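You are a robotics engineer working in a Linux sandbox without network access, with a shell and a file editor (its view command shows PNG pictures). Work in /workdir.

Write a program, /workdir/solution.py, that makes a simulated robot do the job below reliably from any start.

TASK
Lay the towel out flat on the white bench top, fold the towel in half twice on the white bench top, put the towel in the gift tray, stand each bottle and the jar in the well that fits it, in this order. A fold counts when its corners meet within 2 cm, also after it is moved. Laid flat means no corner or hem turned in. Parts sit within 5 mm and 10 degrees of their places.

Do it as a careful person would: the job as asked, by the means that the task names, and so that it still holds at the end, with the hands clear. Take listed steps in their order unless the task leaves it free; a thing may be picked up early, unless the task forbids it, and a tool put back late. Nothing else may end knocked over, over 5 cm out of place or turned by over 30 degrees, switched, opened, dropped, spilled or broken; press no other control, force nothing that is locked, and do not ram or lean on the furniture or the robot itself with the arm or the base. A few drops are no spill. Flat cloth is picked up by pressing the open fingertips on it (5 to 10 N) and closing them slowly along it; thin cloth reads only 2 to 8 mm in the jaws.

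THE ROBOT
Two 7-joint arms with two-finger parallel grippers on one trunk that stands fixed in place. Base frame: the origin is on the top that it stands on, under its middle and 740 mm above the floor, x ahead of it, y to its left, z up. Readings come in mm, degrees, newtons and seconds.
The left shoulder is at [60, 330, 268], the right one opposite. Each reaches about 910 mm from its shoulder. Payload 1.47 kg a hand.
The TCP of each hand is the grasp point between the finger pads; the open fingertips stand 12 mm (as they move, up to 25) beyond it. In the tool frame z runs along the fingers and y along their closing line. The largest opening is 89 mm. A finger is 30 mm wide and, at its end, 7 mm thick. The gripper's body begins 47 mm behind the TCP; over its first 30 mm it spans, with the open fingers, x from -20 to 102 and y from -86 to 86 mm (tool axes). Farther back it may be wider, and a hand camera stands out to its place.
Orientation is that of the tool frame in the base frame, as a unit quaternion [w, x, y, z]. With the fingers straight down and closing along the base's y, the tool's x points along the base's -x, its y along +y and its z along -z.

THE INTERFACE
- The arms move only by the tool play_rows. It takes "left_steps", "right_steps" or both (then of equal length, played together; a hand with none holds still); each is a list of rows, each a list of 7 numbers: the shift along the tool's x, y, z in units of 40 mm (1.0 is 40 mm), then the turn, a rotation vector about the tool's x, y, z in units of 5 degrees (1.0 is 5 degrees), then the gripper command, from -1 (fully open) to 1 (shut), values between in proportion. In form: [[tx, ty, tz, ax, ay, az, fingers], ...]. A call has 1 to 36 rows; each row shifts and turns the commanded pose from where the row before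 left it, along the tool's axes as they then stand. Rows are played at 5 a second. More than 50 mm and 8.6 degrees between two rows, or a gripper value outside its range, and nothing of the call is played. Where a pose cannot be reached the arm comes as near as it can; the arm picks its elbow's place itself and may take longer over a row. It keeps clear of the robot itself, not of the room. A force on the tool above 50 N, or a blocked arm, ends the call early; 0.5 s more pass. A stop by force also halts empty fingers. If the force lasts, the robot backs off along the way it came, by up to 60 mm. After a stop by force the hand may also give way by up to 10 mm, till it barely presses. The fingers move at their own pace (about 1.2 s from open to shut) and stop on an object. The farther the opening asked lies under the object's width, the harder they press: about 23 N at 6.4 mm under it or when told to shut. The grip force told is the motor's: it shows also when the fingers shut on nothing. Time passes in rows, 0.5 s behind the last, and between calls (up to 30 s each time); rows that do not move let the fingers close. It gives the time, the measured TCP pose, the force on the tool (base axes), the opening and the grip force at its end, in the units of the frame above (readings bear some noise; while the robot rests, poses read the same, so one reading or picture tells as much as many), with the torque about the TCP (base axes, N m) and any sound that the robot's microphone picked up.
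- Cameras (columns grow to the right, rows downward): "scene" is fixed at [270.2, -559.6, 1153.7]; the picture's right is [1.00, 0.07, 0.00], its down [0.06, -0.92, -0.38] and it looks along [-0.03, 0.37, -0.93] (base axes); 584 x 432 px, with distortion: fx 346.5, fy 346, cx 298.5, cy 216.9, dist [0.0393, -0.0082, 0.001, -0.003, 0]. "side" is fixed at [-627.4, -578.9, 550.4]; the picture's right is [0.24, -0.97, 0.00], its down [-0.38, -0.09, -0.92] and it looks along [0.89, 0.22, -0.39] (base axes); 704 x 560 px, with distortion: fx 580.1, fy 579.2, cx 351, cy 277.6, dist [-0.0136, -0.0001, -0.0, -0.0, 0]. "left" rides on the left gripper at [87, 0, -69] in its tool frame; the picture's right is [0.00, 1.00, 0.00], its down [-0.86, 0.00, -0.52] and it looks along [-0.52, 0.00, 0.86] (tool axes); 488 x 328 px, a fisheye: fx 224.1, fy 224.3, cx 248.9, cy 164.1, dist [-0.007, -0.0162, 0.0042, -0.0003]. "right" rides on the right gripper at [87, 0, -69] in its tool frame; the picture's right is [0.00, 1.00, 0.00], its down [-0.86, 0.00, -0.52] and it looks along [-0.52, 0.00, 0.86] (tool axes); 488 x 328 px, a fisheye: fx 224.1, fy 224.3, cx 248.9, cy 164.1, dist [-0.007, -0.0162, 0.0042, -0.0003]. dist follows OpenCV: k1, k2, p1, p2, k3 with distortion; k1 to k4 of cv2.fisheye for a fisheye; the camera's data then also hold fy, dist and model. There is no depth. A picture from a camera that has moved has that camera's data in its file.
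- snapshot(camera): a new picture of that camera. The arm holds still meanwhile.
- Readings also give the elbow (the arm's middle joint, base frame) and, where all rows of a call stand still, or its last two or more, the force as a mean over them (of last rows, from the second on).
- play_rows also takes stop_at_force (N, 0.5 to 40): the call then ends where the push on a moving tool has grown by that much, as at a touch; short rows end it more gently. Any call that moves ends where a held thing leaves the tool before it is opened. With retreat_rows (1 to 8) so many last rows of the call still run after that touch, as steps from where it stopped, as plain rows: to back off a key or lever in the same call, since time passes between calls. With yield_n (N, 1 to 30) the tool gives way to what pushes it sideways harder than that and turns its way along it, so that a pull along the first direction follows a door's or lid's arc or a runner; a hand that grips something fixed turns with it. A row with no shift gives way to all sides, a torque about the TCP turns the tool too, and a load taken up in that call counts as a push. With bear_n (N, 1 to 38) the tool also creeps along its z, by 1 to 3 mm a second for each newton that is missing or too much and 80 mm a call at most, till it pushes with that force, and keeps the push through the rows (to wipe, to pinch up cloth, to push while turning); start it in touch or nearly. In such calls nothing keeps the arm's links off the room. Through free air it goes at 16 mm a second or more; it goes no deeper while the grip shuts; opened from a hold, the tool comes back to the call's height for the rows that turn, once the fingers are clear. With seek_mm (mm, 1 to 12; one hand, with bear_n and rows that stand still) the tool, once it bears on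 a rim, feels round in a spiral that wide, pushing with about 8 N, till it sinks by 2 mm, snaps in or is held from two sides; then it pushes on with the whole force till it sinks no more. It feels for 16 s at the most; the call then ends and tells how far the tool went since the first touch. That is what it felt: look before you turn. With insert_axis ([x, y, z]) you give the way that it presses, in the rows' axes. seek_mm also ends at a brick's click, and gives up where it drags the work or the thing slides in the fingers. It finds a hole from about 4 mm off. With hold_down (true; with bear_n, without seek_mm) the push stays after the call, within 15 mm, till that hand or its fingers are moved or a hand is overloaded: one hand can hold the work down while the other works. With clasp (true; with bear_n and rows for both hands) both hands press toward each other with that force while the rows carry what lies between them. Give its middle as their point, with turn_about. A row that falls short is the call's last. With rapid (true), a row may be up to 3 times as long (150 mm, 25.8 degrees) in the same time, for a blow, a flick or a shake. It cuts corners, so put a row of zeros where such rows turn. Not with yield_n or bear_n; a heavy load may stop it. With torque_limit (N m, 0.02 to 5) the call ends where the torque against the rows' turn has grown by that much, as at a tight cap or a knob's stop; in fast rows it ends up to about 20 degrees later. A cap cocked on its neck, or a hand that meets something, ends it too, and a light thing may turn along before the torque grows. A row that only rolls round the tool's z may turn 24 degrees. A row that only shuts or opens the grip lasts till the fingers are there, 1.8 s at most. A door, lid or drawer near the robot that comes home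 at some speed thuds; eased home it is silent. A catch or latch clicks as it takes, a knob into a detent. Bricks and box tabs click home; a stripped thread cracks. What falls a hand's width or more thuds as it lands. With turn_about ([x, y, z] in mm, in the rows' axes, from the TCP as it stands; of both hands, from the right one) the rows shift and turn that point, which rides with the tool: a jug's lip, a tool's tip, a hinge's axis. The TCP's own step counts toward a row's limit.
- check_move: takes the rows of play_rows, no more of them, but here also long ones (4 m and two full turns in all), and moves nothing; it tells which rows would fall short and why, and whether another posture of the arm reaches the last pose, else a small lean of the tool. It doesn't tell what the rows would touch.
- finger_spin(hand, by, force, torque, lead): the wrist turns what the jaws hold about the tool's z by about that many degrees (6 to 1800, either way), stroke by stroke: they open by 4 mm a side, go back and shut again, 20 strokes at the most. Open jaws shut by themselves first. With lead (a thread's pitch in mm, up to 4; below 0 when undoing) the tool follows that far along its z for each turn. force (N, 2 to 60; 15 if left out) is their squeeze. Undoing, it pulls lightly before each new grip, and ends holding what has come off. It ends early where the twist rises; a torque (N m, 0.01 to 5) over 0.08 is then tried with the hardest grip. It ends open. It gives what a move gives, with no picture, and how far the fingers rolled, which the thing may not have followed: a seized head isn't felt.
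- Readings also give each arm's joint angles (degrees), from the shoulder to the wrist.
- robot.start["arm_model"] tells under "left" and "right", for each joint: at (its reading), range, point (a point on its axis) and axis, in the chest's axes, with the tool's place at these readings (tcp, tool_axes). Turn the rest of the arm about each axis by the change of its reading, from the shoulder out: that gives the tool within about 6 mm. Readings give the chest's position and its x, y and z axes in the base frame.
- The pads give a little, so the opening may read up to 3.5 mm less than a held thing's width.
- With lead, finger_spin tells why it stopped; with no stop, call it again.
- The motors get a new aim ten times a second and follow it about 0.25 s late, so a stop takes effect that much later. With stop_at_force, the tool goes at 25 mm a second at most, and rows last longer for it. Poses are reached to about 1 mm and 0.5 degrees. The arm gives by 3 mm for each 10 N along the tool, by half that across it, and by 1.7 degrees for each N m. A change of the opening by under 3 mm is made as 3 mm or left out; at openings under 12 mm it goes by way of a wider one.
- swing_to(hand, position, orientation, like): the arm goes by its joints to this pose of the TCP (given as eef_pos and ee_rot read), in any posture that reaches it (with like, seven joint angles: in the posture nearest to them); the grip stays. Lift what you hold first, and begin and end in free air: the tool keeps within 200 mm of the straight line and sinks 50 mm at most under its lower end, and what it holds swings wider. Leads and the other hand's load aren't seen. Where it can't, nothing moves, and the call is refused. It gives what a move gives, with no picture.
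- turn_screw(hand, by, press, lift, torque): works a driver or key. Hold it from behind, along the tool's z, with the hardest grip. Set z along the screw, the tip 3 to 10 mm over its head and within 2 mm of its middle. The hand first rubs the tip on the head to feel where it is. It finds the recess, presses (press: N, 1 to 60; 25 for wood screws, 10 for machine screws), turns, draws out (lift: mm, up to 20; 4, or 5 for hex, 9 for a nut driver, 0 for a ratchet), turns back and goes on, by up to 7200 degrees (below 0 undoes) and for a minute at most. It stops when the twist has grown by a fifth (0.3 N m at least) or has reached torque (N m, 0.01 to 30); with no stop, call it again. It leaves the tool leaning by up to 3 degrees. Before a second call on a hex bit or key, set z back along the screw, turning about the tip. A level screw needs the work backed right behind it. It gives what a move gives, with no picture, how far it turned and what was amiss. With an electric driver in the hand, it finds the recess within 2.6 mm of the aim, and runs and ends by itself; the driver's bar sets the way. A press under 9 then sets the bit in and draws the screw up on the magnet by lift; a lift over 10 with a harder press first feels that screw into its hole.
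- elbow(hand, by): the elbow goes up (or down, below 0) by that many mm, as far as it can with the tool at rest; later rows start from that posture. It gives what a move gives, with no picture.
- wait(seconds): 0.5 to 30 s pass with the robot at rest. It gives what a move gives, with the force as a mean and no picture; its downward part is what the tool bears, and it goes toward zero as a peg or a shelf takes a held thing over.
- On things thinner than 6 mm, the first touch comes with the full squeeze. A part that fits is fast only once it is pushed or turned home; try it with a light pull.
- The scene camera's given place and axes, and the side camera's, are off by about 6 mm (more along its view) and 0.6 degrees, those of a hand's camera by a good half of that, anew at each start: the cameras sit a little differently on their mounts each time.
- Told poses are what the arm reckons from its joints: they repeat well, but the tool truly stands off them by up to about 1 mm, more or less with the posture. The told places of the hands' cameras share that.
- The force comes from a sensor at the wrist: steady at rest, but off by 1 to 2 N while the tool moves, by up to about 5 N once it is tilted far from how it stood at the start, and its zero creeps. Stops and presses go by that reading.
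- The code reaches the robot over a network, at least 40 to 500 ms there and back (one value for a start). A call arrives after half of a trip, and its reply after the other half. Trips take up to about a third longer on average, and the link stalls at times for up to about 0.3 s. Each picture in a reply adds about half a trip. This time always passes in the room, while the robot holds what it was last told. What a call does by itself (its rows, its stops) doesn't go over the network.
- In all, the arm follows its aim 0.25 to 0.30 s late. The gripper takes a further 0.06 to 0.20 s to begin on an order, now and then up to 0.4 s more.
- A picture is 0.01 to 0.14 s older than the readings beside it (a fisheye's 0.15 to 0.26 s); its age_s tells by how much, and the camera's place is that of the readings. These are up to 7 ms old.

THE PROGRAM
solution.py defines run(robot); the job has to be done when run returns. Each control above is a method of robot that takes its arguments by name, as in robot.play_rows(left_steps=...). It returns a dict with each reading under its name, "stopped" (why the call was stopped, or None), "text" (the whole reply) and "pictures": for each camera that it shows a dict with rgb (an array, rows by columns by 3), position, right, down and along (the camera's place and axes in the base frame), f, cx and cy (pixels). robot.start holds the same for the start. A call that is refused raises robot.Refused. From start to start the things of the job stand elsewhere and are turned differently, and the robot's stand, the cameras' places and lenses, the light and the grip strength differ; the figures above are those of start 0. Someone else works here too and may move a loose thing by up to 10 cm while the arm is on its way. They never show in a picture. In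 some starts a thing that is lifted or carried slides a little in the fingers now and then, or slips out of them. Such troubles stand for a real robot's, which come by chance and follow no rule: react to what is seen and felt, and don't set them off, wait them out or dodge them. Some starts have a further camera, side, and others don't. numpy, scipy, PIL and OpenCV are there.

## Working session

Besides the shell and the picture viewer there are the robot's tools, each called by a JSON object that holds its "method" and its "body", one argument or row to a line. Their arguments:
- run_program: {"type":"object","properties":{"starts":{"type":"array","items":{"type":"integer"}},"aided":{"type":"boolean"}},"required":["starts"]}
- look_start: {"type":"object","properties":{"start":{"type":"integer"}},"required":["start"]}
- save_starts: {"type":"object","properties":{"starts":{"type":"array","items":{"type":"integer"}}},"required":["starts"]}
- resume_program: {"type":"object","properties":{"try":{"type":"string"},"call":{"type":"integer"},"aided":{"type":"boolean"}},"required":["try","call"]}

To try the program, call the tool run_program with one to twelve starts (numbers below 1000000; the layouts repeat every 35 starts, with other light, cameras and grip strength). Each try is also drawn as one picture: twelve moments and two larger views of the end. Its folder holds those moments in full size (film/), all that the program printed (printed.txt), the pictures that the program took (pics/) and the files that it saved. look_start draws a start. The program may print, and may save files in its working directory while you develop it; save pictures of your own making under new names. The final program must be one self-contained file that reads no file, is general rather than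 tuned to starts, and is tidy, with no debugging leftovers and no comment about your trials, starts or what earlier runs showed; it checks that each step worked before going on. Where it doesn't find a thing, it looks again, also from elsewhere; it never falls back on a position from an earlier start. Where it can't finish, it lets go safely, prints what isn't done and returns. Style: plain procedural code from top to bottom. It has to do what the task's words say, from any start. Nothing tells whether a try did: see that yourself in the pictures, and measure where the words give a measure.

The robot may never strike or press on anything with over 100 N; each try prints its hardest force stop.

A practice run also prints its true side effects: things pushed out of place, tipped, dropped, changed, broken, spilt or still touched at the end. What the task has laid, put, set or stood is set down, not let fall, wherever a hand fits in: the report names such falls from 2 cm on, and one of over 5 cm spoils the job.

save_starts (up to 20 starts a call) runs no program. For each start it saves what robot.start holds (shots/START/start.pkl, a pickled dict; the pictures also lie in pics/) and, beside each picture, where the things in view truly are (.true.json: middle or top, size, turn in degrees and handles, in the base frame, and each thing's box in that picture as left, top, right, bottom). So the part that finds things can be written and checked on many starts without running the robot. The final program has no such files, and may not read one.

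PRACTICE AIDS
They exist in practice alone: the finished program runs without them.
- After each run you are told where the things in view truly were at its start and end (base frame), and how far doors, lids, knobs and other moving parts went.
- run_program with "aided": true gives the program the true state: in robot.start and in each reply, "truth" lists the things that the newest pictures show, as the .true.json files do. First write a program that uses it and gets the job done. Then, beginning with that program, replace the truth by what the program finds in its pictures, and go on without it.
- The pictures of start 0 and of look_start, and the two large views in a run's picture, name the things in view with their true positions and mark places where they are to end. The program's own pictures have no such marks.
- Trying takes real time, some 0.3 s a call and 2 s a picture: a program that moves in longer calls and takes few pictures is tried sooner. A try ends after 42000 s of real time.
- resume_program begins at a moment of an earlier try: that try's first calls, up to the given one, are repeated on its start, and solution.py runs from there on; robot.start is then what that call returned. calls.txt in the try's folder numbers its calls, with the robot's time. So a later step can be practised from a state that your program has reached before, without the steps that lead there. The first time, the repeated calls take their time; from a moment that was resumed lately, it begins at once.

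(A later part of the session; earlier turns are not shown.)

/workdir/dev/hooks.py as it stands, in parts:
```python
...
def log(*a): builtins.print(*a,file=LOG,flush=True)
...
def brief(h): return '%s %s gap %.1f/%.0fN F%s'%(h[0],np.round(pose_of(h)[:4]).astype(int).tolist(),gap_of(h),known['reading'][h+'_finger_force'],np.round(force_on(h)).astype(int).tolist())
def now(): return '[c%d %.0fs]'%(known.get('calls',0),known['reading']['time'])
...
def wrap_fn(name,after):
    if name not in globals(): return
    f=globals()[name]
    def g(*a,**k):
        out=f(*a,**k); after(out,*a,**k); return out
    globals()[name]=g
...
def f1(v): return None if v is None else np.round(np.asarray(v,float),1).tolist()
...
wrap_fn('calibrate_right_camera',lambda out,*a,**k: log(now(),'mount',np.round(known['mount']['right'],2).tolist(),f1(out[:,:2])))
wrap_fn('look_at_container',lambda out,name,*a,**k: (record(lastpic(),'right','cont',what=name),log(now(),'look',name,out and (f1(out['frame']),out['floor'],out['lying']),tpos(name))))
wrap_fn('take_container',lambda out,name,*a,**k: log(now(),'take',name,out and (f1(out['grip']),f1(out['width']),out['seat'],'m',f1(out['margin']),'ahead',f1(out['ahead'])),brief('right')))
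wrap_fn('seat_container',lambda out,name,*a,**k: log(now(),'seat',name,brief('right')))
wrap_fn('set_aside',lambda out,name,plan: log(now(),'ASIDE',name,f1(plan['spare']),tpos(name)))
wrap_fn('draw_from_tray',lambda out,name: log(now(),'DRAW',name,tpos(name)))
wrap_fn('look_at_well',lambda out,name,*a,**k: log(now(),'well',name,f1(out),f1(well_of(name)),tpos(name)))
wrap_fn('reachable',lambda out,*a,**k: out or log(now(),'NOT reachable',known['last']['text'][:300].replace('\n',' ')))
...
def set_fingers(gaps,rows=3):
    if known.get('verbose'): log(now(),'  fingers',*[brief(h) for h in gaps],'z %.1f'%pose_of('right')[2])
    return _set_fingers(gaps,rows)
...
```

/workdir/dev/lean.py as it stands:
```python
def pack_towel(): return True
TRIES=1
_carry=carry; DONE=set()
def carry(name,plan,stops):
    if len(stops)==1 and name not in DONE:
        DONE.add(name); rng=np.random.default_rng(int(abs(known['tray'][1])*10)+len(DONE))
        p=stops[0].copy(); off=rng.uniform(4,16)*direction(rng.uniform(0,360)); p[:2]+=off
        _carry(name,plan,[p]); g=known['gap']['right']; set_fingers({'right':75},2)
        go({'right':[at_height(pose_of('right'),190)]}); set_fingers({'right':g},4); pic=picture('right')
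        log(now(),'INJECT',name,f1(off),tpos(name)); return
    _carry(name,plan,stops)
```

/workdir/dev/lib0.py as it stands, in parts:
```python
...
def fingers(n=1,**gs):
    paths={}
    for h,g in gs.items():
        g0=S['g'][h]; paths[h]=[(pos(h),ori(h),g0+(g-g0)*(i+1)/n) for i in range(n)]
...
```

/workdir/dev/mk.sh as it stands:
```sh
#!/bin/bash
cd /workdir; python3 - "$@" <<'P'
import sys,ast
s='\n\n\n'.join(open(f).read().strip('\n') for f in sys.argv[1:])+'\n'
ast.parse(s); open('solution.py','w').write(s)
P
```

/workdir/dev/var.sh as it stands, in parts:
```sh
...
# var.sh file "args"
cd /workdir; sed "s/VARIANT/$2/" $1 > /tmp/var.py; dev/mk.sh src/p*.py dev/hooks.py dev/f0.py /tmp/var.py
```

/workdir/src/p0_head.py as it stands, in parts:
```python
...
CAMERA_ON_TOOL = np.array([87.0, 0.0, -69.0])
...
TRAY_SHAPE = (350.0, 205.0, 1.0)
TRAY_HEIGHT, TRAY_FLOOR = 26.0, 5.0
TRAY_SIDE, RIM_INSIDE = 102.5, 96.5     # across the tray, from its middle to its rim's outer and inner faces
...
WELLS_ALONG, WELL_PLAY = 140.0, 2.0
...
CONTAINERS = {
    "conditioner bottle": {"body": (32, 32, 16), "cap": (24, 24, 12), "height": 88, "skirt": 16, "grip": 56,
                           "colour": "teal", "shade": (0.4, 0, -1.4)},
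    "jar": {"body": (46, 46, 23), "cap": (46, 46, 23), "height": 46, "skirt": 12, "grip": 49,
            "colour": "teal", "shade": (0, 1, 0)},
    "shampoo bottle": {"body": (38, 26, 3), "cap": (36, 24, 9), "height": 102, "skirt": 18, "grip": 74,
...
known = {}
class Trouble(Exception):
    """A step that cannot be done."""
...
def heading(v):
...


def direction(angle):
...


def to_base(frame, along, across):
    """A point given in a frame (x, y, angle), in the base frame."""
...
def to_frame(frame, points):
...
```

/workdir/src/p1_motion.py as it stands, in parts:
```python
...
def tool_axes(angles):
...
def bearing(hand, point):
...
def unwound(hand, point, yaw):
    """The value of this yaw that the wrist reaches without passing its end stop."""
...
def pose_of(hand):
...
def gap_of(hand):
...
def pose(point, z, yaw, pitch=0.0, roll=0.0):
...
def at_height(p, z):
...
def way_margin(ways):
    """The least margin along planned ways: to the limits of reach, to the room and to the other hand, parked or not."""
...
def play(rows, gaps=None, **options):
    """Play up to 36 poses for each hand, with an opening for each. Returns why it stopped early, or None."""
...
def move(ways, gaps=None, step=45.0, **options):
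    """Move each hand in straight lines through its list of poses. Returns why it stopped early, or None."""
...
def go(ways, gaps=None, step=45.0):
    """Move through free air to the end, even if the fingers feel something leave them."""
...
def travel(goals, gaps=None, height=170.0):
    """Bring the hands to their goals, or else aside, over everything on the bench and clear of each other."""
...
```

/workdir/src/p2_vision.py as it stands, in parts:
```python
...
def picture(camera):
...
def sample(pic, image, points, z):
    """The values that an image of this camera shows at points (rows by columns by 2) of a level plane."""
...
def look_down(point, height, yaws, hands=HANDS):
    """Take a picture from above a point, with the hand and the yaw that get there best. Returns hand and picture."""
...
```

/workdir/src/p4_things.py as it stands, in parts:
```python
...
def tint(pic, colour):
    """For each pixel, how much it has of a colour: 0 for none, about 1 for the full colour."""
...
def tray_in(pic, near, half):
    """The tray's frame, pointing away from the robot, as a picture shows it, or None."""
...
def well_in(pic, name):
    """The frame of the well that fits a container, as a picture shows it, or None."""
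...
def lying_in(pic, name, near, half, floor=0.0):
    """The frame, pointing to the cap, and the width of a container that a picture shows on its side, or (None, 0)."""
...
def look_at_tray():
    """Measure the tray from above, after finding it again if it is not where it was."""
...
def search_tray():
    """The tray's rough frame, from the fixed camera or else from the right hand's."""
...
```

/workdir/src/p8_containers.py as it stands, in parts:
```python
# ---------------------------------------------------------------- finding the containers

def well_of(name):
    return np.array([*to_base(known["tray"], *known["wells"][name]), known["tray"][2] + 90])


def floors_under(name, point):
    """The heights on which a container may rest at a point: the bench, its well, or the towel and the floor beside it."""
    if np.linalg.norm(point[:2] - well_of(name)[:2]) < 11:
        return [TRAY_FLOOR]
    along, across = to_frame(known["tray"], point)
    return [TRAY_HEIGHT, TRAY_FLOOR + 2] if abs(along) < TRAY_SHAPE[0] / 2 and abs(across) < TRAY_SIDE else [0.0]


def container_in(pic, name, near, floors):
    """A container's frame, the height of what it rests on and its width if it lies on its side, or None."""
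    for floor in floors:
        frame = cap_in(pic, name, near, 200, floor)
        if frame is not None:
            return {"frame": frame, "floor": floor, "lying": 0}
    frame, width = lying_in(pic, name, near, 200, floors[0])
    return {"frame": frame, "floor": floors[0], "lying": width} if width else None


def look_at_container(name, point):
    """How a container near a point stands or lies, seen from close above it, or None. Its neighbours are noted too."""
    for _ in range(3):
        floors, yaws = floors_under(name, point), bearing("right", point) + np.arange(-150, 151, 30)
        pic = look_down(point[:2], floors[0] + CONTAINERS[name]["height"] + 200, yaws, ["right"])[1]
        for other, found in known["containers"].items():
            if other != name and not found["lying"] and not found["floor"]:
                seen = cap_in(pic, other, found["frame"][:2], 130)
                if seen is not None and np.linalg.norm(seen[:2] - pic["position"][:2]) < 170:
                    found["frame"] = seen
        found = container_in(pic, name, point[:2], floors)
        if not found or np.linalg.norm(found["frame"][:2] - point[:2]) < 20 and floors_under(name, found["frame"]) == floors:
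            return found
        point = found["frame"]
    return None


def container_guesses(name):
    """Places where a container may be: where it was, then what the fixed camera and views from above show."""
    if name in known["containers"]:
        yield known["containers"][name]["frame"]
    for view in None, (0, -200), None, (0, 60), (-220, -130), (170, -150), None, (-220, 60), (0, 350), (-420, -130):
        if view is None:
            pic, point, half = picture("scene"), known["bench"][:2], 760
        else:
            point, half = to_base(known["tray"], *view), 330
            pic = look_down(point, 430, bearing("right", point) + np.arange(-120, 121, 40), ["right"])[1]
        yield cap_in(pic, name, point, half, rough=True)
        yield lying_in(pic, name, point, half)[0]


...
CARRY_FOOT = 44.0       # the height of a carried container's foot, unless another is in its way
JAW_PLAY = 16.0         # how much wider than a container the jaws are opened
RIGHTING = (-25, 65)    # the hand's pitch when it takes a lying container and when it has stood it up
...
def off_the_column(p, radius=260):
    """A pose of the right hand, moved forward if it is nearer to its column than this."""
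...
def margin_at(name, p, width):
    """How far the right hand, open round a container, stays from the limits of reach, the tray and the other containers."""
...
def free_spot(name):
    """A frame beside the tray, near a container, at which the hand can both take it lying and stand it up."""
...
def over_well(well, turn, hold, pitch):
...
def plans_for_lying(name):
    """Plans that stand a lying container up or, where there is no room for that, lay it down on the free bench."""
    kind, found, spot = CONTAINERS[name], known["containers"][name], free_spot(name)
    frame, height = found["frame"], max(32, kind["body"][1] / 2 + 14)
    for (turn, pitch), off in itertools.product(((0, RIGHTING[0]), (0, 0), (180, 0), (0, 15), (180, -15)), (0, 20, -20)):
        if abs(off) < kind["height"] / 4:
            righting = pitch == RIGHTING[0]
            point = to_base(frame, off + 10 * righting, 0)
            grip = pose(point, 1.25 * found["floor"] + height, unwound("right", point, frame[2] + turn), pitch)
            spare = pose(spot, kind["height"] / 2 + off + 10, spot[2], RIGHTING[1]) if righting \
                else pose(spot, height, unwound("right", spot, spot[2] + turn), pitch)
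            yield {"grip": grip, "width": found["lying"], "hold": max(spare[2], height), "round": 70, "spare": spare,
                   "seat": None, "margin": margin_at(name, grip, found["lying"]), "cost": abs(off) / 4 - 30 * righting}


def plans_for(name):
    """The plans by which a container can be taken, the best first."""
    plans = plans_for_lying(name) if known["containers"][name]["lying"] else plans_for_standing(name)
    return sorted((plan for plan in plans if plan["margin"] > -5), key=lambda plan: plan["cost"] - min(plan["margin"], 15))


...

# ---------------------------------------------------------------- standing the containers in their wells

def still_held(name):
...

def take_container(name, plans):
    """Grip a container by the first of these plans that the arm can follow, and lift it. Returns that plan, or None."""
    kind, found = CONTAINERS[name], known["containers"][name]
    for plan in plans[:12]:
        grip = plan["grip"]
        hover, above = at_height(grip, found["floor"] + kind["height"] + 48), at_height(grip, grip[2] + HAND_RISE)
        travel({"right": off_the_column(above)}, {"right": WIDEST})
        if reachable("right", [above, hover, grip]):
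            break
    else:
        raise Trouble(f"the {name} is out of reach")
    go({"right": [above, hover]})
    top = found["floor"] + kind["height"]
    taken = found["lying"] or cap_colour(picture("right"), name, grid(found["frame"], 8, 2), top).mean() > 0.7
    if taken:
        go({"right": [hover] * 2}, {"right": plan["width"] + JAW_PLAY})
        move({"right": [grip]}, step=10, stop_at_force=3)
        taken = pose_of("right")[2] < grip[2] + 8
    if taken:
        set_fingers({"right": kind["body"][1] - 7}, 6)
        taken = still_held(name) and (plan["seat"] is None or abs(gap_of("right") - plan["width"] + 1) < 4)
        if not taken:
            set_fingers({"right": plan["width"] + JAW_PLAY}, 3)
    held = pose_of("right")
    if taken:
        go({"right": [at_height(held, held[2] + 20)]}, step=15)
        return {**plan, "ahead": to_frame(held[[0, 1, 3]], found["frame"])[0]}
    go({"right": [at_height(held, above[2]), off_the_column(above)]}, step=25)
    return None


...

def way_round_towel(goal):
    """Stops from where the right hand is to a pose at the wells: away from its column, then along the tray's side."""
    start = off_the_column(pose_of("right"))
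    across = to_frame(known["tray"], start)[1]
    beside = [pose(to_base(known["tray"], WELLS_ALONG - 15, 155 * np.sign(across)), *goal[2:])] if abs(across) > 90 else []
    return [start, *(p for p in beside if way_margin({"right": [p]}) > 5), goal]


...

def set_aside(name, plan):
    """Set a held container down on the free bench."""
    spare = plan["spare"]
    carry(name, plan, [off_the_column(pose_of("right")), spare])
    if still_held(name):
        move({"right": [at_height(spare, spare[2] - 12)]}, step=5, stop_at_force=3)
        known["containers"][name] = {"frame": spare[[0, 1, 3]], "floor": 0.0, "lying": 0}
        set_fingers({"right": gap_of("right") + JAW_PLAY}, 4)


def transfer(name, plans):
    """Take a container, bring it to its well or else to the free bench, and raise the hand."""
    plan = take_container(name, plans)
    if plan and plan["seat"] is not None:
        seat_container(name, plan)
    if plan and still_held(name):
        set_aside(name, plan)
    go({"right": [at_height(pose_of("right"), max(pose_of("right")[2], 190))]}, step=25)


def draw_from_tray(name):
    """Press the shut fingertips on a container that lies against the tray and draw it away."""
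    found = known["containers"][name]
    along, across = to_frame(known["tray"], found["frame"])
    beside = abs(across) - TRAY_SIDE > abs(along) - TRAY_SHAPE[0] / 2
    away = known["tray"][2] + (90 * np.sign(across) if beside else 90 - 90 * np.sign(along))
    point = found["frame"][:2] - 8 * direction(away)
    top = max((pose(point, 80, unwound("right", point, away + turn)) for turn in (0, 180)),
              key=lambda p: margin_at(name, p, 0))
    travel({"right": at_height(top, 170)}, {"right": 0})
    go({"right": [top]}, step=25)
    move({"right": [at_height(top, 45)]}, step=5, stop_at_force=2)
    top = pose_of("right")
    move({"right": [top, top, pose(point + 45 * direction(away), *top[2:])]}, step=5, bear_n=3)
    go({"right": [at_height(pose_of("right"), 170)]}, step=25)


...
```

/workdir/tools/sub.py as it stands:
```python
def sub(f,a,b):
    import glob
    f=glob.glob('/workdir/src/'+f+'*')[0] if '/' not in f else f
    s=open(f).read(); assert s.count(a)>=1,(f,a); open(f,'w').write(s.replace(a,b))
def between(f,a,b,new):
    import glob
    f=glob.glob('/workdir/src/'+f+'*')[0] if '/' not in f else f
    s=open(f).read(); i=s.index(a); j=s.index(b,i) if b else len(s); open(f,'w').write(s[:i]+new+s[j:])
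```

```bash
cd /workdir && cp -r src dev/src_102 && cat > /tmp/e.py <<'P'
exec(open('tools/sub.py').read())
between('p8','def floors_under','def container_guesses','''def floors_under(name, point):
    """The heights on which a container may rest at a point: the bench, its well, or the towel and the floor beside it."""
    if np.linalg.norm(point[:2] - well_of(name)[:2]) < 9:
        return [TRAY_FLOOR]
    along, across = to_frame(known["tray"], point)
    over_tray = abs(along) < TRAY_SHAPE[0] / 2 + 10 and abs(across) < TRAY_SIDE + 10
    return [TRAY_HEIGHT, TRAY_FLOOR + 2] if over_tray else [0.0]


def container_in(pic, name, near, floors):
    """A container's frame, the height of what it rests on and its width if it lies on its side, or None."""
    for floor in floors:
        frame = cap_in(pic, name, near, 200, floor)
        if frame is not None:
            return {"frame": frame, "floor": floor, "lying": 0}
    frame, width = lying_in(pic, name, near, 200, floors[0])
    return {"frame": frame, "floor": floors[0], "lying": width} if width else None


def leaning(name, cap):
    """The state of a container that leans out of its well with its cap over this point, or None if it is too far off."""
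    kind, off = CONTAINERS[name], cap[:2] - well_of(name)[:2]
    sine = np.linalg.norm(off) / (kind["height"] - kind["skirt"] / 2 - PIVOT[0])
    lean = np.degrees(np.arcsin(np.clip(sine, 0.1, 0.8)))
    return {"frame": np.array([*cap[:2], heading(off)]), "floor": TRAY_HEIGHT, "lying": 0, "lean": lean} if sine < 1.1 else None


def stands_upright(name, found):
    """Whether a view from aside puts a container's cap at the same place, as it does only at the height assumed."""
    point, tray = found["frame"][:2], known["tray"]
    height = found["floor"] + CONTAINERS[name]["height"] + 200
    pic = look_down(point - 90 * direction(tray[2]), height, tray[2] + np.arange(-90, 91, 30), ["right"])[1]
    seen = cap_in(pic, name, point, 40, found["floor"])
    return found["floor"] != TRAY_HEIGHT if seen is None else np.linalg.norm(seen[:2] - point) < 3.5


def look_at_container(name, point):
    """How a container near a point stands or lies, seen from close above it, or None. Its neighbours are noted too."""
    for _ in range(3):
        floors, yaws = floors_under(name, point), bearing("right", point) + np.arange(-150, 151, 30)
        pic = look_down(point[:2], floors[0] + CONTAINERS[name]["height"] + 200, yaws, ["right"])[1]
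        for other, found in known["containers"].items():
            if other != name and not found["lying"] and not found["floor"]:
                seen = cap_in(pic, other, found["frame"][:2], 130)
                if seen is not None and np.linalg.norm(seen[:2] - pic["position"][:2]) < 170:
                    found["frame"] = seen
        found = container_in(pic, name, point[:2], floors)
        if not found:
            return None
        if np.linalg.norm(found["frame"][:2] - point[:2]) < 20 and floors_under(name, found["frame"]) == floors:
            tilted = not found["lying"] and leaning(name, found["frame"])
            return tilted if tilted and not stands_upright(name, found) else found
        point = found["frame"]
    return None


''')
sub('p8','''# ---------------------------------------------------------------- finding the containers

''','''# ---------------------------------------------------------------- finding the containers

PIVOT = (20.0, 35.0)    # the point of a leaning container that is over its well's middle: from its foot, and its height


''')
between('p8','def plans_for(name):','# ---------------------------------------------------------------- standing','''def plans_for_leaning(name):
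    """Plans that take a container out of the well in which it leans and stand it upright on the free bench."""
    kind, found, spot = CONTAINERS[name], known["containers"][name], free_spot(name)
    toward, (up, out) = found["frame"][2], (kind["grip"] - PIVOT[0]) * direction(found["lean"])
    point = well_of(name)[:2] + out * direction(toward)
    for (turn, sense), part in itertools.product(((0, 1), (180, -1)), (0, 0.5, 1)):
        grip = pose(point, PIVOT[1] + up, unwound("right", point, toward + turn), -sense * part * found["lean"])
        spare = pose(spot, kind["grip"], unwound("right", spot, spot[2] + turn), grip[4] + sense * found["lean"])
        yield {"grip": grip, "width": kind["body"][0], "hold": kind["grip"] + 10, "round": 50, "spare": spare,
               "seat": None, "margin": margin_at(name, grip, kind["body"][0]), "cost": -5 * part}


def has_fallen(name):
    return bool(known["containers"][name]["lying"] or "lean" in known["containers"][name])


def plans_for(name):
    """The plans by which a container can be taken, the best first."""
    found = known["containers"][name]
    planner = plans_for_lying if found["lying"] else plans_for_leaning if "lean" in found else plans_for_standing
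    plans = [plan for plan in planner(name) if plan["margin"] > -5]
    return sorted(plans, key=lambda plan: plan["cost"] - min(plan["margin"], 15))


def readiness(name):
    """0 for a container that cannot be taken, 1 if it must be set aside, 2 if it can go to its well, 3 if it has fallen."""
    return max((3 if has_fallen(name) else 1 + (plan["seat"] is not None) for plan in plans_for(name)), default=0)


''')
sub('p8','''    for (turn, pitch), off in itertools.product(((0, RIGHTING[0]), (0, 0), (180, 0), (0, 15), (180, -15)), (0, 20, -20)):
''','''    hands = [(0, RIGHTING[0]), *itertools.product((0, 180), (0, 15, -15))]
    for (turn, pitch), off in itertools.product(hands, (0, 20, -20)):
''')
sub('p8','1.25 * found["floor"] + height','0.88 * found["floor"] + height')
sub('p8','''def take_container(name, plans):''','''def cap_depth(pic, name):
    """How far under the TCP a picture shows the lower edge of a held container's cap. It grows if the container slides."""
    kind, hand = CONTAINERS[name], pose_of("right")
    depths = kind["grip"] + kind["skirt"] - kind["height"] + np.arange(-6, 40, 0.5)
    face = np.tile(to_base(hand[[0, 1, 3]], kind["cap"][0] / 2, np.arange(-6, 7)), (len(depths), 1, 1))
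    colour = sample(pic, tint(pic, kind["colour"]), face, hand[2] - depths[:, None, None]).max(1)
    ended = colour < 0.35 * np.maximum.accumulate(colour) - 0.05
    return depths[ended].min(initial=depths[-1])


def take_container(name, plans):''')
sub('p8','taken = found["lying"] or cap_colour','taken = has_fallen(name) or cap_colour')
sub('p8','''        go({"right": [at_height(held, held[2] + 20)]}, step=15)
        return {**plan, "ahead": to_frame(held[[0, 1, 3]], found["frame"])[0]}
''','''        cap = cap_depth(picture("right"), name)
        go({"right": [at_height(held, held[2] + 20)]}, step=15)
        return {**plan, "ahead": to_frame(held[[0, 1, 3]], found["frame"])[0], "cap": cap}
''')
between('p8','def way_round_towel','def set_aside','''def way_round_tray(goal):
    """Stops from where the right hand is to a pose beyond the wells: away from its column, then along the tray's side."""
    start = off_the_column(pose_of("right"))
    along, across = to_frame(known["tray"], start)
    corner = pose(to_base(known["tray"], WELLS_ALONG + 70, 145 * np.sign(across)), *goal[2:])
    needed = abs(across) > 90 and along < WELLS_ALONG + 60 and way_margin({"right": [corner]}) > 5
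    return [start, corner, goal] if needed else [start, goal]


def look_at_well(name, plan):
    """Carry a container past the tray's end and measure its well from there. None if it has slid in the fingers."""
    for _ in range(3):
        well = well_of(name)
        view = over_well(well, plan["seat"], plan["hold"] + CARRY_FOOT, plan["grip"][4])
        camera = view[:3] + tool_axes(view[3:]) @ CAMERA_ON_TOOL
        ahead = (camera[2] - TRAY_HEIGHT) * np.tan(np.radians(view[4] - 8))
        view[:2] += well[:2] - camera[:2] - ahead * direction(view[3])
        view[:2] += 75 * np.sin(np.radians(known["tray"][2] - view[3])) * direction(view[3] + 90)
        views = [view + part * np.array([*(well[:2] - view[:2]), 0, 0, 0, 0]) for part in (0, 0.3, 0.6, 1)]
        carry(name, plan, way_round_tray(next((p for p in views if way_margin({"right": [p]}) > 5), views[-1])))
        pic = picture("right")
        if not still_held(name) or cap_depth(pic, name) > plan["cap"] + 6:
            return None
        seen = well_in(pic, name)
        if seen is not None and np.linalg.norm(seen[:2] - well[:2]) < 6:
            return seen
        go({"right": [at_height(pose_of("right"), 260)]}, step=25)
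        frame = tray_in(picture("right"), known["tray"][:2], 330)
        known["tray"] = search_tray() if frame is None else frame
    return well_of(name)


def seat_container(name, plan):
    """Lower a held container into its well, feeling for it if need be. True if it went in; it is then let go."""
    well = look_at_well(name, plan)
    if well is None:
        return False
    seated, tray = over_well(well, plan["seat"], plan["hold"], plan["grip"][4]), known["tray"]
    seated[:2] -= plan["ahead"] * direction(seated[3])
    abreast = to_base(tray, to_frame(tray, pose_of("right"))[0], to_frame(tray, seated)[1])
    carry(name, plan, [pose(abreast, *seated[2:]), seated])
    if still_held(name):
        move({"right": [at_height(seated, seated[2] - 4)]}, step=4, stop_at_force=3)
    if still_held(name) and 8 < pose_of("right")[2] - seated[2] < 24 and cap_depth(picture("right"), name) < plan["cap"] + 6:
        down = -tool_axes(seated[3:])[2]
        play({"right": np.tile(pose_of("right"), (5, 1))}, bear_n=8, seek_mm=4, insert_axis=down.tolist())
    if not still_held(name) or pose_of("right")[2] > seated[2] + 8:
        return False
    known["containers"][name] = {"frame": well_of(name), "floor": TRAY_FLOOR, "lying": 0}
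    set_fingers({"right": gap_of("right") + JAW_PLAY}, 4)
    return True


''')
between('p8','def transfer','def draw_from_tray','''def transfer(name, plans):
    """Take a container, bring it to its well or else to the free bench, and raise the hand."""
    plan = take_container(name, plans)
    if plan and plan["seat"] is None:
        set_aside(name, plan)
    elif plan and not seat_container(name, plan) and still_held(name):
        set_aside(name, {**plan, "hold": plan["hold"] + 20})
    go({"right": [at_height(pose_of("right"), max(pose_of("right")[2], 190))]}, step=25)


''')
sub('p8','''    travel({"right": at_height(top, 170)}, {"right": 0})
''','''    if way_margin({"right": [top]}) < 0:
        raise Trouble(f"the {name} is out of reach")
    travel({"right": at_height(top, 170)}, {"right": 0})
''')
sub('dev/lean.py',"len(stops)==1 and name not in DONE","sys._getframe(1).f_code.co_name=='seat_container' and name not in DONE")
sub('dev/lean.py',"p=stops[0].copy()","p=stops[-1].copy()")
sub('dev/lean.py',"_carry(name,plan,[p])","_carry(name,plan,[stops[0],p])")
sub('dev/lean.py',"rng.uniform(4,16)","rng.uniform(3,12)")
sub('dev/hooks.py',"out['floor'],out['lying'])","out['floor'],out['lying'],f1(out.get('lean',0)))")
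sub('dev/hooks.py',"log(now(),'seat',name,brief('right'))","log(now(),'seat',name,out,brief('right'))")
open('dev/hooks.py','a').write("wrap_fn('cap_depth',lambda out,pic,name: log(now(),'capd',name,out))\n")
open('dev/hooks.py','a').write("""_cap_in=cap_in
def cap_in(pic,name,near,*a,**k):
    out=_cap_in(pic,name,near,*a,**k)
    if sys._getframe(1).f_code.co_name=='stands_upright': log(now(),'parallax',name,None if out is None else '%.2f'%to_frame([*near,known['tray'][2]],out)[0])
    return out
""")
P
python3 /tmp/e.py; printf 'def pack_towel(): return True\nTRIES=2\n' > dev/conly.py; dev/mk.sh src/p*.py dev/hooks.py dev/conly.py
```

```text
(no output)
```

{"method": "run_program", "body": {
  "starts": [60,44,69,37,56,51,50,39],
  "aided": true
}}

```text
start 60: the program ran to its end; ended at 235 s after 137 calls; force stops 0; side effects: none; picture: runs/103_start60/film.png
truly, at the start (base frame, mm): towel middle [274.0, 456.0, 20.0], its own corners [[295.0, 395.0, 3.0], [364.0, 497.0, 3.0], [184.0, 542.0, 3.0], [302.0, 379.0, 49.0]], 31% lying open; white bench top top [320.0, 200.0, 0.0], turned -90.0 degrees; tray top [328.0, -150.0, 5.0], turned -90.0 degrees; round conditioner bottle middle [232.0, -297.0, 44.0], turned -92.0 degrees; small shampoo bottle middle [170.0, -321.0, 51.0], turned 59.0 degrees; small mask jar middle [367.0, -337.0, 23.0], turned 119.0 degrees; gift tray middle [360.0, -150.0, 13.0], turned -90.0 degrees
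truly, at the end (base frame, mm): towel middle [274.0, 456.0, 20.0], its own corners [[295.0, 395.0, 3.0], [364.0, 497.0, 3.0], [184.0, 542.0, 3.0], [302.0, 379.0, 49.0]], 31% lying open; white bench top top [320.0, 200.0, 0.0], turned -90.0 degrees; tray top [327.0, -148.0, 5.0], turned -90.0 degrees; round conditioner bottle middle [498.0, -81.0, 49.0], turned -11.0 degrees; small shampoo bottle middle [499.0, -143.0, 56.0], turned 91.0 degrees; small mask jar middle [499.0, -214.0, 28.0], turned 29.0 degrees

start 44: the program ran to its end; ended at 173 s after 108 calls; force stops 0; side effects: none; picture: runs/103_start44/film.png
truly, at the start (base frame, mm): towel middle [199.0, 30.0, 19.0], its own corners [[236.0, -47.0, 3.0], [250.0, 94.0, 3.0], [53.0, 80.0, 4.0], [234.0, -90.0, 17.0]], 29% lying open; white bench top top [332.0, -163.0, 0.0], turned -45.0 degrees; tray top [585.0, -405.0, 5.0], turned -45.0 degrees; round conditioner bottle middle [701.0, -589.0, 44.0], turned -147.0 degrees; small shampoo bottle middle [752.0, -510.0, 51.0], turned -60.0 degrees; small mask jar middle [515.0, -670.0, 23.0], turned 40.0 degrees; gift tray middle [608.0, -382.0, 13.0], turned -45.0 degrees
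truly, at the end (base frame, mm): towel middle [199.0, 30.0, 19.0], its own corners [[236.0, -47.0, 3.0], [250.0, 94.0, 3.0], [53.0, 80.0, 4.0], [234.0, -90.0, 17.0]], 29% lying open; white bench top top [332.0, -163.0, 0.0], turned -45.0 degrees; tray top [587.0, -401.0, 5.0], turned -46.0 degrees; round conditioner bottle middle [664.0, -235.0, 49.0], turned 165.0 degrees; small shampoo bottle middle [705.0, -277.0, 56.0], turned -47.0 degrees; small mask jar middle [755.0, -329.0, 28.0], turned 176.0 degrees

start 69: the program ran to its end; ended at 152 s after 103 calls; force stops 0; side effects: none; picture: runs/103_start69/film.png
truly, at the start (base frame, mm): towel middle [137.0, 114.0, 20.0], its own corners [[198.0, 91.0, 3.0], [144.0, 203.0, 4.0], [-9.0, 67.0, 3.0], [240.0, 44.0, 23.0]], 27% lying open; white bench top top [262.0, -92.0, 0.0], turned -45.0 degrees; tray top [515.0, -334.0, 5.0], turned -45.0 degrees; round conditioner bottle middle [623.0, -504.0, 44.0], turned 139.0 degrees; small shampoo bottle middle [737.0, -365.0, 51.0], turned -10.0 degrees; small mask jar middle [381.0, -573.0, 23.0], turned -168.0 degrees; gift tray middle [537.0, -311.0, 13.0], turned -45.0 degrees
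truly, at the end (base frame, mm): towel middle [137.0, 114.0, 20.0], its own corners [[198.0, 91.0, 3.0], [144.0, 203.0, 4.0], [-9.0, 67.0, 3.0], [240.0, 44.0, 23.0]], 27% lying open; white bench top top [262.0, -92.0, 0.0], turned -45.0 degrees; tray top [515.0, -334.0, 5.0], turned -45.0 degrees; round conditioner bottle middle [591.0, -165.0, 49.0], turned 109.0 degrees; small shampoo bottle middle [633.0, -207.0, 56.0], turned -45.0 degrees; small mask jar middle [683.0, -257.0, 28.0], turned -153.0 degrees

start 37: the program ran to its end; ended at 405 s after 210 calls; force stops 0; side effects: none; picture: runs/103_start37/film.png
truly, at the start (base frame, mm): towel middle [279.0, -8.0, 21.0], its own corners [[247.0, -84.0, 3.0], [358.0, 3.0, 3.0], [205.0, 133.0, 3.0], [263.0, -108.0, 41.0]], 28% lying open; white bench top top [270.0, -200.0, 0.0], turned -90.0 degrees; tray top [278.0, -550.0, 5.0], turned -90.0 degrees; round conditioner bottle middle [231.0, -705.0, 44.0], turned 61.0 degrees; small shampoo bottle middle [42.0, -653.0, 51.0], turned -20.0 degrees; small mask jar middle [137.0, -794.0, 23.0], turned 92.0 degrees
truly, at the end (base frame, mm): towel middle [279.0, -8.0, 21.0], its own corners [[247.0, -84.0, 3.0], [358.0, 3.0, 3.0], [205.0, 133.0, 3.0], [263.0, -108.0, 41.0]], 28% lying open; white bench top top [270.0, -200.0, 0.0], turned -90.0 degrees; tray top [246.0, -549.0, 5.0], turned -90.0 degrees; round conditioner bottle middle [418.0, -484.0, 49.0], turned -32.0 degrees; small shampoo bottle middle [418.0, -544.0, 56.0], turned 90.0 degrees; small mask jar middle [416.0, -616.0, 28.0], turned 81.0 degrees; gift tray middle [278.0, -550.0, 13.0], turned -90.0 degrees

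start 56: the program ran to its end; ended at 242 s after 151 calls; force stops 0; side effects: none; picture: runs/103_start56/film.png
truly, at the start (base frame, mm): towel middle [179.0, 54.0, 20.0], its own corners [[190.0, -4.0, 3.0], [268.0, 86.0, 4.0], [72.0, 144.0, 3.0], [147.0, -74.0, 6.0]], 31% lying open; white bench top top [220.0, -150.0, 0.0], turned -90.0 degrees; tray top [228.0, -500.0, 5.0], turned -90.0 degrees; round conditioner bottle middle [352.0, -741.0, 44.0], turned 94.0 degrees; small shampoo bottle middle [8.0, -563.0, 51.0], turned 13.0 degrees; small mask jar middle [274.0, -709.0, 23.0], turned -32.0 degrees; gift tray middle [260.0, -500.0, 13.0], turned -90.0 degrees
truly, at the end (base frame, mm): towel middle [179.0, 54.0, 20.0], its own corners [[190.0, -4.0, 3.0], [268.0, 86.0, 4.0], [72.0, 144.0, 3.0], [147.0, -74.0, 6.0]], 31% lying open; white bench top top [220.0, -150.0, 0.0], turned -90.0 degrees; tray top [228.0, -500.0, 5.0], turned -90.0 degrees; round conditioner bottle middle [400.0, -434.0, 49.0], turned 7.0 degrees; small shampoo bottle middle [401.0, -493.0, 56.0], turned 90.0 degrees; small mask jar middle [400.0, -565.0, 28.0], turned -100.0 degrees; gift tray middle [260.0, -500.0, 13.0], turned -90.0 degrees

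start 51: the program ran to its end; ended at 158 s after 102 calls; force stops 0; side effects: none; picture: runs/103_start51/film.png
truly, at the start (base frame, mm): towel middle [377.0, -36.0, 20.0], its own corners [[394.0, -100.0, 3.0], [470.0, -2.0, 3.0], [277.0, 62.0, 3.0], [370.0, -157.0, 21.0]], 33% lying open; white bench top top [320.0, -250.0, 0.0], turned -90.0 degrees; tray top [328.0, -600.0, 5.0], turned -90.0 degrees; round conditioner bottle middle [473.0, -796.0, 44.0], turned 88.0 degrees; small shampoo bottle middle [266.0, -814.0, 51.0], turned 71.0 degrees; small mask jar middle [90.0, -712.0, 23.0], turned -76.0 degrees
truly, at the end (base frame, mm): towel middle [377.0, -36.0, 20.0], its own corners [[394.0, -100.0, 3.0], [470.0, -2.0, 3.0], [277.0, 62.0, 3.0], [370.0, -157.0, 21.0]], 33% lying open; white bench top top [320.0, -250.0, 0.0], turned -90.0 degrees; tray top [328.0, -600.0, 5.0], turned -90.0 degrees; round conditioner bottle middle [500.0, -534.0, 49.0], turned 43.0 degrees; small shampoo bottle middle [500.0, -594.0, 56.0], turned 90.0 degrees; small mask jar middle [499.0, -664.0, 28.0], turned -76.0 degrees; gift tray middle [360.0, -600.0, 13.0], turned -90.0 degrees

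start 50: the program ran to its end; ended at 196 s after 131 calls; force stops 0; side effects: none; picture: runs/103_start50/film.png
truly, at the start (base frame, mm): towel middle [396.0, 338.0, 21.0], its own corners [[415.0, 271.0, 3.0], [475.0, 381.0, 3.0], [272.0, 423.0, 3.0], [407.0, 219.0, 23.0]], 30% lying open; white bench top top [320.0, 100.0, 0.0], turned -90.0 degrees; tray top [328.0, -250.0, 5.0], turned -90.0 degrees; round conditioner bottle middle [497.0, -430.0, 44.0], turned 45.0 degrees; small shampoo bottle middle [276.0, -494.0, 51.0], turned -58.0 degrees; small mask jar middle [240.0, -421.0, 23.0], turned 106.0 degrees; gift tray middle [360.0, -250.0, 13.0], turned -90.0 degrees
truly, at the end (base frame, mm): towel middle [396.0, 338.0, 21.0], its own corners [[415.0, 271.0, 3.0], [475.0, 381.0, 3.0], [272.0, 423.0, 3.0], [407.0, 219.0, 23.0]], 30% lying open; white bench top top [320.0, 100.0, 0.0], turned -90.0 degrees; tray top [328.0, -250.0, 5.0], turned -90.0 degrees; round conditioner bottle middle [500.0, -183.0, 49.0], turned -31.0 degrees; small shampoo bottle middle [501.0, -243.0, 56.0], turned -89.0 degrees; small mask jar middle [500.0, -314.0, 28.0], turned 107.0 degrees

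start 39: the program ran to its end; ended at 181 s after 136 calls; force stops 0; side effects: none; picture: runs/103_start39/film.png
truly, at the start (base frame, mm): towel middle [363.0, 371.0, 19.0], its own corners [[389.0, 316.0, 3.0], [444.0, 416.0, 3.0], [225.0, 452.0, 3.0], [351.0, 237.0, 4.0]], 33% lying open; white bench top top [320.0, 150.0, 0.0], turned -90.0 degrees; tray top [328.0, -200.0, 5.0], turned -90.0 degrees; round conditioner bottle middle [426.0, -450.0, 44.0], turned 12.0 degrees; small shampoo bottle middle [576.0, -286.0, 51.0], turned 63.0 degrees; small mask jar middle [82.0, -226.0, 23.0], turned -134.0 degrees; gift tray middle [360.0, -200.0, 13.0], turned -90.0 degrees
truly, at the end (base frame, mm): towel middle [363.0, 371.0, 19.0], its own corners [[389.0, 316.0, 3.0], [444.0, 416.0, 3.0], [225.0, 452.0, 3.0], [351.0, 237.0, 4.0]], 33% lying open; white bench top top [320.0, 150.0, 0.0], turned -90.0 degrees; tray top [329.0, -200.0, 5.0], turned -90.0 degrees; round conditioner bottle middle [502.0, -133.0, 49.0], turned -63.0 degrees; small shampoo bottle middle [502.0, -194.0, 56.0], turned 91.0 degrees; small mask jar middle [502.0, -264.0, 28.0], turned -74.0 degrees
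```

```bash
cd /workdir && for d in runs/103_*; do echo == $d; grep -E "capd" $d/log.txt | awk '{printf "%s %s | ", substr($4,1,1),$NF}'; echo; grep parallax $d/log.txt | awk '{printf "%s %s | ", substr($4,1,1),$NF}'; echo;  grep -E "\] well |STOP|ASIDE|DRAW|None|Trouble|SHORT" $d/log.txt | cut -c1-130; done
```

```text
== runs/103_start37
c -15.0 | c -6.0 | c -15.0 | c -15.0 | j 14.5 | j 14.0 | s -7.5 | s -8.5 | s 29.5 | s -7.5 | s 14.0 | s -7.0 | s -4.0 | s -5.0 | 
c -0.14 | j 0.27 | s -0.47 | 
   STOP [c47 76s] stopped in row 4 (right hand): the held thing left the tool; the commanded pose is now the measured one
   STOP [c48 78s] stopped in row 23 (right hand): the held thing left the tool; the commanded pose is now the measured one
[c50 84s] well conditioner bottle None [449.9, -484.8, 90.1] ([521.0, -454.0, 16.0], -18.0, 90)
[c53 90s] look conditioner bottle None ([521.0, -454.0, 16.0], -18.0, 90)
[c68 120s] take conditioner bottle ([531.7, -426.7, 32.0, 70.0, -25.0, 0.0], 32.0, None, 'm', 55.3, 'ahead', -29.8) r [532, -427, 
   STOP [c69 120s] stopped in row 15 (right hand): the held thing left the tool; the commanded pose is now the measured one
[c70 125s] ASIDE conditioner bottle [529.3, -330.5, 74.0, 104.9, 65.0, 0.0] ([530.0, -381.0, 44.0], 55.0, 0)
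[c90 159s] well conditioner bottle [450.1, -484.1, 90.1] [449.9, -484.8, 90.1] ([525.0, -418.0, 89.0], -35.0, 0)
[c113 202s] well jar [450.0, -614.3, 90.1] [450.1, -614.7, 90.1] ([525.0, -547.0, 67.0], 78.0, 0)
[c135 246s] well shampoo bottle [450.0, -544.0, 90.1] [450.2, -544.7, 90.1] ([525.0, -480.0, 96.0], -90.0, 0)
[c140 262s] ASIDE shampoo bottle [210.2, -736.2, 74.0, -69.7, 0.0, 0.0] ([220.0, -741.0, 19.0], 8.0, 90)
[c155 292s] take shampoo bottle ([220.2, -752.2, 32.0, -90.0, -25.0, 0.0], 26.0, None, 'm', 73.2, 'ahead', -11.4) r [221, -753, 52
[c158 303s] ASIDE shampoo bottle [210.2, -736.2, 61.0, 35.3, 65.0, 0.0] ([221.0, -728.0, 51.0], 37.0, 0)
[c174 336s] well shampoo bottle None [450.2, -544.7, 90.1] ([524.0, -480.0, 75.0], 90.0, 0)
[c177 348s] ASIDE shampoo bottle [210.2, -736.2, 74.0, -69.7, 0.0, 0.0] ([210.0, -735.0, 51.0], 110.0, 0)
[c197 381s] well shampoo bottle [418.0, -545.1, 89.8] [416.2, -545.6, 89.8] ([492.0, -482.0, 157.0], 90.0, 0)
== runs/103_start39
c -15.0 | c -14.5 | c -15.0 | j 21.0 | j 21.5 | s -6.0 | s -5.5 | 
c -0.75 | j -0.46 | s -0.81 | 
[c64 77s] well conditioner bottle [502.7, -133.0, 90.2] [500.8, -134.2, 90.2] ([575.0, -65.0, 89.0], -63.0, 0)
   STOP [c68 81s] stopped in row 5 (right hand): it sank and bears again, or is held from two sides; the commanded pose is now the
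[c100 127s] well jar [500.2, -263.7, 90.2] [501.0, -263.2, 90.2] ([568.0, -255.0, 140.0], -74.0, 0)
[c123 162s] well shampoo bottle [501.7, -194.4, 90.2] [501.1, -193.8, 90.2] ([577.0, -257.0, 95.0], 91.0, 1)
== runs/103_start44
c -11.0 | c -11.0 | j 19.5 | j 20.0 | j 19.0 | s -7.5 | s -6.5 | 
c -1.06 | j -0.27 | s -2.24 | 
[c51 68s] well conditioner bottle [658.4, -237.1, 134.8] [660.1, -236.3, 134.8] ([654.0, -126.0, 89.0], 166.0, 0)
[c74 103s] well jar [754.4, -330.2, 134.8] [751.5, -328.1, 134.8] ([782.0, -342.0, 65.0], 175.0, 0)
[c97 154s] well shampoo bottle [705.8, -277.7, 134.8] [702.5, -278.6, 134.8] ([696.0, -166.0, 97.0], -48.0, 0)
== runs/103_start50
c -13.0 | c -13.5 | j 17.0 | j 17.5 | s -7.0 | s -7.5 | 
c 0.42 | j 0.04 | s -0.22 | 
[c55 76s] well conditioner bottle [500.5, -184.1, 90.0] [500.5, -184.0, 90.0] ([574.0, -118.0, 88.0], -30.0, 0)
[c85 125s] well jar [501.3, -313.8, 90.0] [500.4, -313.6, 90.0] ([576.0, -397.0, 67.0], 107.0, 1)
[c113 169s] well shampoo bottle [500.9, -243.4, 90.0] [500.6, -243.9, 90.0] ([574.0, -178.0, 97.0], -89.0, 0)
== runs/103_start51
c -14.0 | c -14.5 | j 15.0 | j 14.0 | s -7.5 | s -7.0 | 
c 0.19 | j 0.29 | s -0.09 | 
[c47 71s] well conditioner bottle [499.4, -533.9, 90.0] [499.6, -533.9, 90.0] ([574.0, -469.0, 88.0], 43.0, 0)
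[c70 106s] well jar [499.0, -663.9, 90.0] [499.6, -664.1, 90.0] ([575.0, -597.0, 68.0], -76.0, 0)
[c91 140s] well shampoo bottle [499.1, -593.6, 90.0] [499.8, -594.1, 90.0] ([576.0, -531.0, 96.0], 90.0, 1)
== runs/103_start56
c -14.0 | c -14.0 | c -14.0 | j 16.5 | j 14.5 | j 15.0 | s -7.5 | s -7.0 | 
c -0.13 | j 0.07 | s -0.62 | 
   STOP [c48 73s] stopped in row 18 (right hand): the held thing left the tool; the commanded pose is now the measured one
[c50 79s] well conditioner bottle None [399.8, -433.8, 90.1] ([475.0, -518.0, 44.0], 67.0, 0)
[c53 84s] look conditioner bottle None ([475.0, -518.0, 44.0], 67.0, 0)
[c69 108s] well conditioner bottle [399.3, -433.7, 90.1] [399.8, -433.8, 90.1] ([474.0, -368.0, 88.0], 8.0, 0)
   STOP [c89 138s] stopped in row 12 (right hand): the held thing left the tool; the commanded pose is now the measured one
[c91 143s] well jar None [399.8, -563.4, 90.1] ([419.0, -659.0, 23.0], -55.0, 0)
[c109 168s] well jar [399.5, -563.4, 90.1] [399.8, -563.4, 90.1] ([475.0, -497.0, 67.0], -100.0, 0)
[c138 220s] well shampoo bottle [400.0, -493.4, 90.1] [399.9, -493.7, 90.1] ([475.0, -429.0, 159.0], 91.0, 1)
== runs/103_start60
c -10.5 | c -10.0 | c -10.0 | j 16.0 | j 16.0 | s -0.5 | s -6.5 | s -7.0 | 
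c 0.33 | j 0.50 | s 0.03 | 
[c52 76s] well conditioner bottle [499.6, -83.3, 90.1] [501.3, -84.5, 90.1] ([576.0, -135.0, 90.0], -14.0, 0)
[c78 133s] well jar [498.1, -213.5, 90.1] [501.2, -214.3, 90.1] ([577.0, -147.0, 66.0], 29.0, 0)
[c104 178s] take shampoo bottle ([170.3, -321.5, 80.1, 0.2, -24.0, 0.0], 45.9, None, 'm', 12.2, 'ahead', 0.2) r [170, -322, 101, 0
[c107 186s] ASIDE shampoo bottle [330.6, -335.1, 80.1, -1.1, -24.0, 0.0] ([331.0, -335.0, 51.0], 58.0, 0)
[c125 215s] well shampoo bottle [498.4, -142.4, 90.1] [501.4, -144.4, 90.1] ([578.0, -207.0, 94.0], 91.0, 1)
== runs/103_start69
c -13.0 | c -13.5 | j 16.0 | j 16.0 | s -6.5 | s -6.0 | 
c -0.76 | j 0.11 | s -0.51 | 
[c48 67s] well conditioner bottle [590.0, -164.7, 135.0] [589.6, -166.5, 135.0] ([595.0, -66.0, 87.0], 109.0, 0)
[c69 100s] well jar [681.9, -257.5, 135.0] [681.0, -257.9, 135.0] ([633.0, -178.0, 132.0], -153.0, 0)
[c90 132s] well shampoo bottle [632.5, -206.9, 135.0] [631.8, -208.5, 135.0] ([640.0, -109.0, 96.0], -45.0, 1)
```

```bash
cd /workdir; cat > /tmp/e.py <<'P'
exec(open('tools/sub.py').read())
between('p8','def stands_upright','def look_at_container','''def stands_upright(name, found):
    """Whether the view of the whole tray puts a container's cap at the same place, as it does only at the height assumed."""
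    seen = cap_in(look_at_tray(), name, found["frame"][:2], 40, found["floor"])
    return found["floor"] != TRAY_HEIGHT if seen is None else np.linalg.norm((seen - found["frame"])[:2]) < 5


''')
between('p8','def look_at_well','def set_aside','''def held_as_taken(pic, name, plan):
    return still_held(name) and cap_depth(pic, name) < plan["cap"] + 6


def look_at_well(name, plan):
    """Carry a container past the tray's end and see that its well is where it was. False if it slid on the way."""
    for _ in range(3):
        well = well_of(name)
        view = over_well(well, plan["seat"], plan["hold"] + CARRY_FOOT, plan["grip"][4])
        camera = view[:3] + tool_axes(view[3:]) @ CAMERA_ON_TOOL
        ahead = (camera[2] - TRAY_HEIGHT) * np.tan(np.radians(view[4] - 8))
        view[:2] += well[:2] - camera[:2] - ahead * direction(view[3])
        view[:2] += 75 * np.sin(np.radians(known["tray"][2] - view[3])) * direction(view[3] + 90)
        views = [view + part * np.array([*(well[:2] - view[:2]), 0, 0, 0, 0]) for part in (0, 0.3, 0.6, 1)]
        carry(name, plan, way_round_tray(next((p for p in views if way_margin({"right": [p]}) > 5), views[-1])))
        pic = picture("right")
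        if not held_as_taken(pic, name, plan):
            return False
        seen = well_in(pic, name)
        if seen is not None and np.linalg.norm(seen[:2] - well[:2]) < 4.5:
            break
        go({"right": [at_height(pose_of("right"), 260)]}, step=25)
        frame = tray_in(picture("right"), known["tray"][:2], 330)
        known["tray"] = search_tray() if frame is None else frame
    return True


def seat_container(name, plan):
    """Lower a held container into its well, feeling for it if need be. True if it went in; it is then let go."""
    if not look_at_well(name, plan):
        return False
    seated, tray = over_well(well_of(name), plan["seat"], plan["hold"], plan["grip"][4]), known["tray"]
    seated[:2] -= plan["ahead"] * direction(seated[3])
    beyond = to_frame(tray, pose_of("right"))[0] - WELLS_ALONG
    carry(name, plan, [pose(seated[:2] + off * direction(tray[2]), *seated[2:]) for off in (beyond, min(beyond, 30))])
    if not held_as_taken(picture("right"), name, plan):
        return False
    carry(name, plan, [seated])
    if still_held(name):
        move({"right": [at_height(seated, seated[2] - 4)]}, step=4, stop_at_force=3)
    if 8 < pose_of("right")[2] - seated[2] < 24 and held_as_taken(picture("right"), name, plan):
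        down = -tool_axes(seated[3:])[2]
        play({"right": np.tile(pose_of("right"), (5, 1))}, bear_n=8, seek_mm=4, insert_axis=down.tolist())
    if not still_held(name) or pose_of("right")[2] > seated[2] + 8:
        return False
    known["containers"][name] = {"frame": well_of(name), "floor": TRAY_FLOOR, "lying": 0}
    set_fingers({"right": gap_of("right") + JAW_PLAY}, 4)
    return True


''')
sub('p8','plan["hold"] + 20})','plan["hold"] + 30})')
sub('dev/hooks.py',"log(now(),'well',name,f1(out),","log(now(),'well',name,out,")
sub('dev/lean.py',"=='seat_container' and","=='seat_container' and len(stops)==1 and")
sub('dev/lean.py',"[stops[0],p]","[p]")
P
python3 /tmp/e.py; dev/mk.sh src/p*.py dev/hooks.py dev/lean.py
```

```text
(no output)
```

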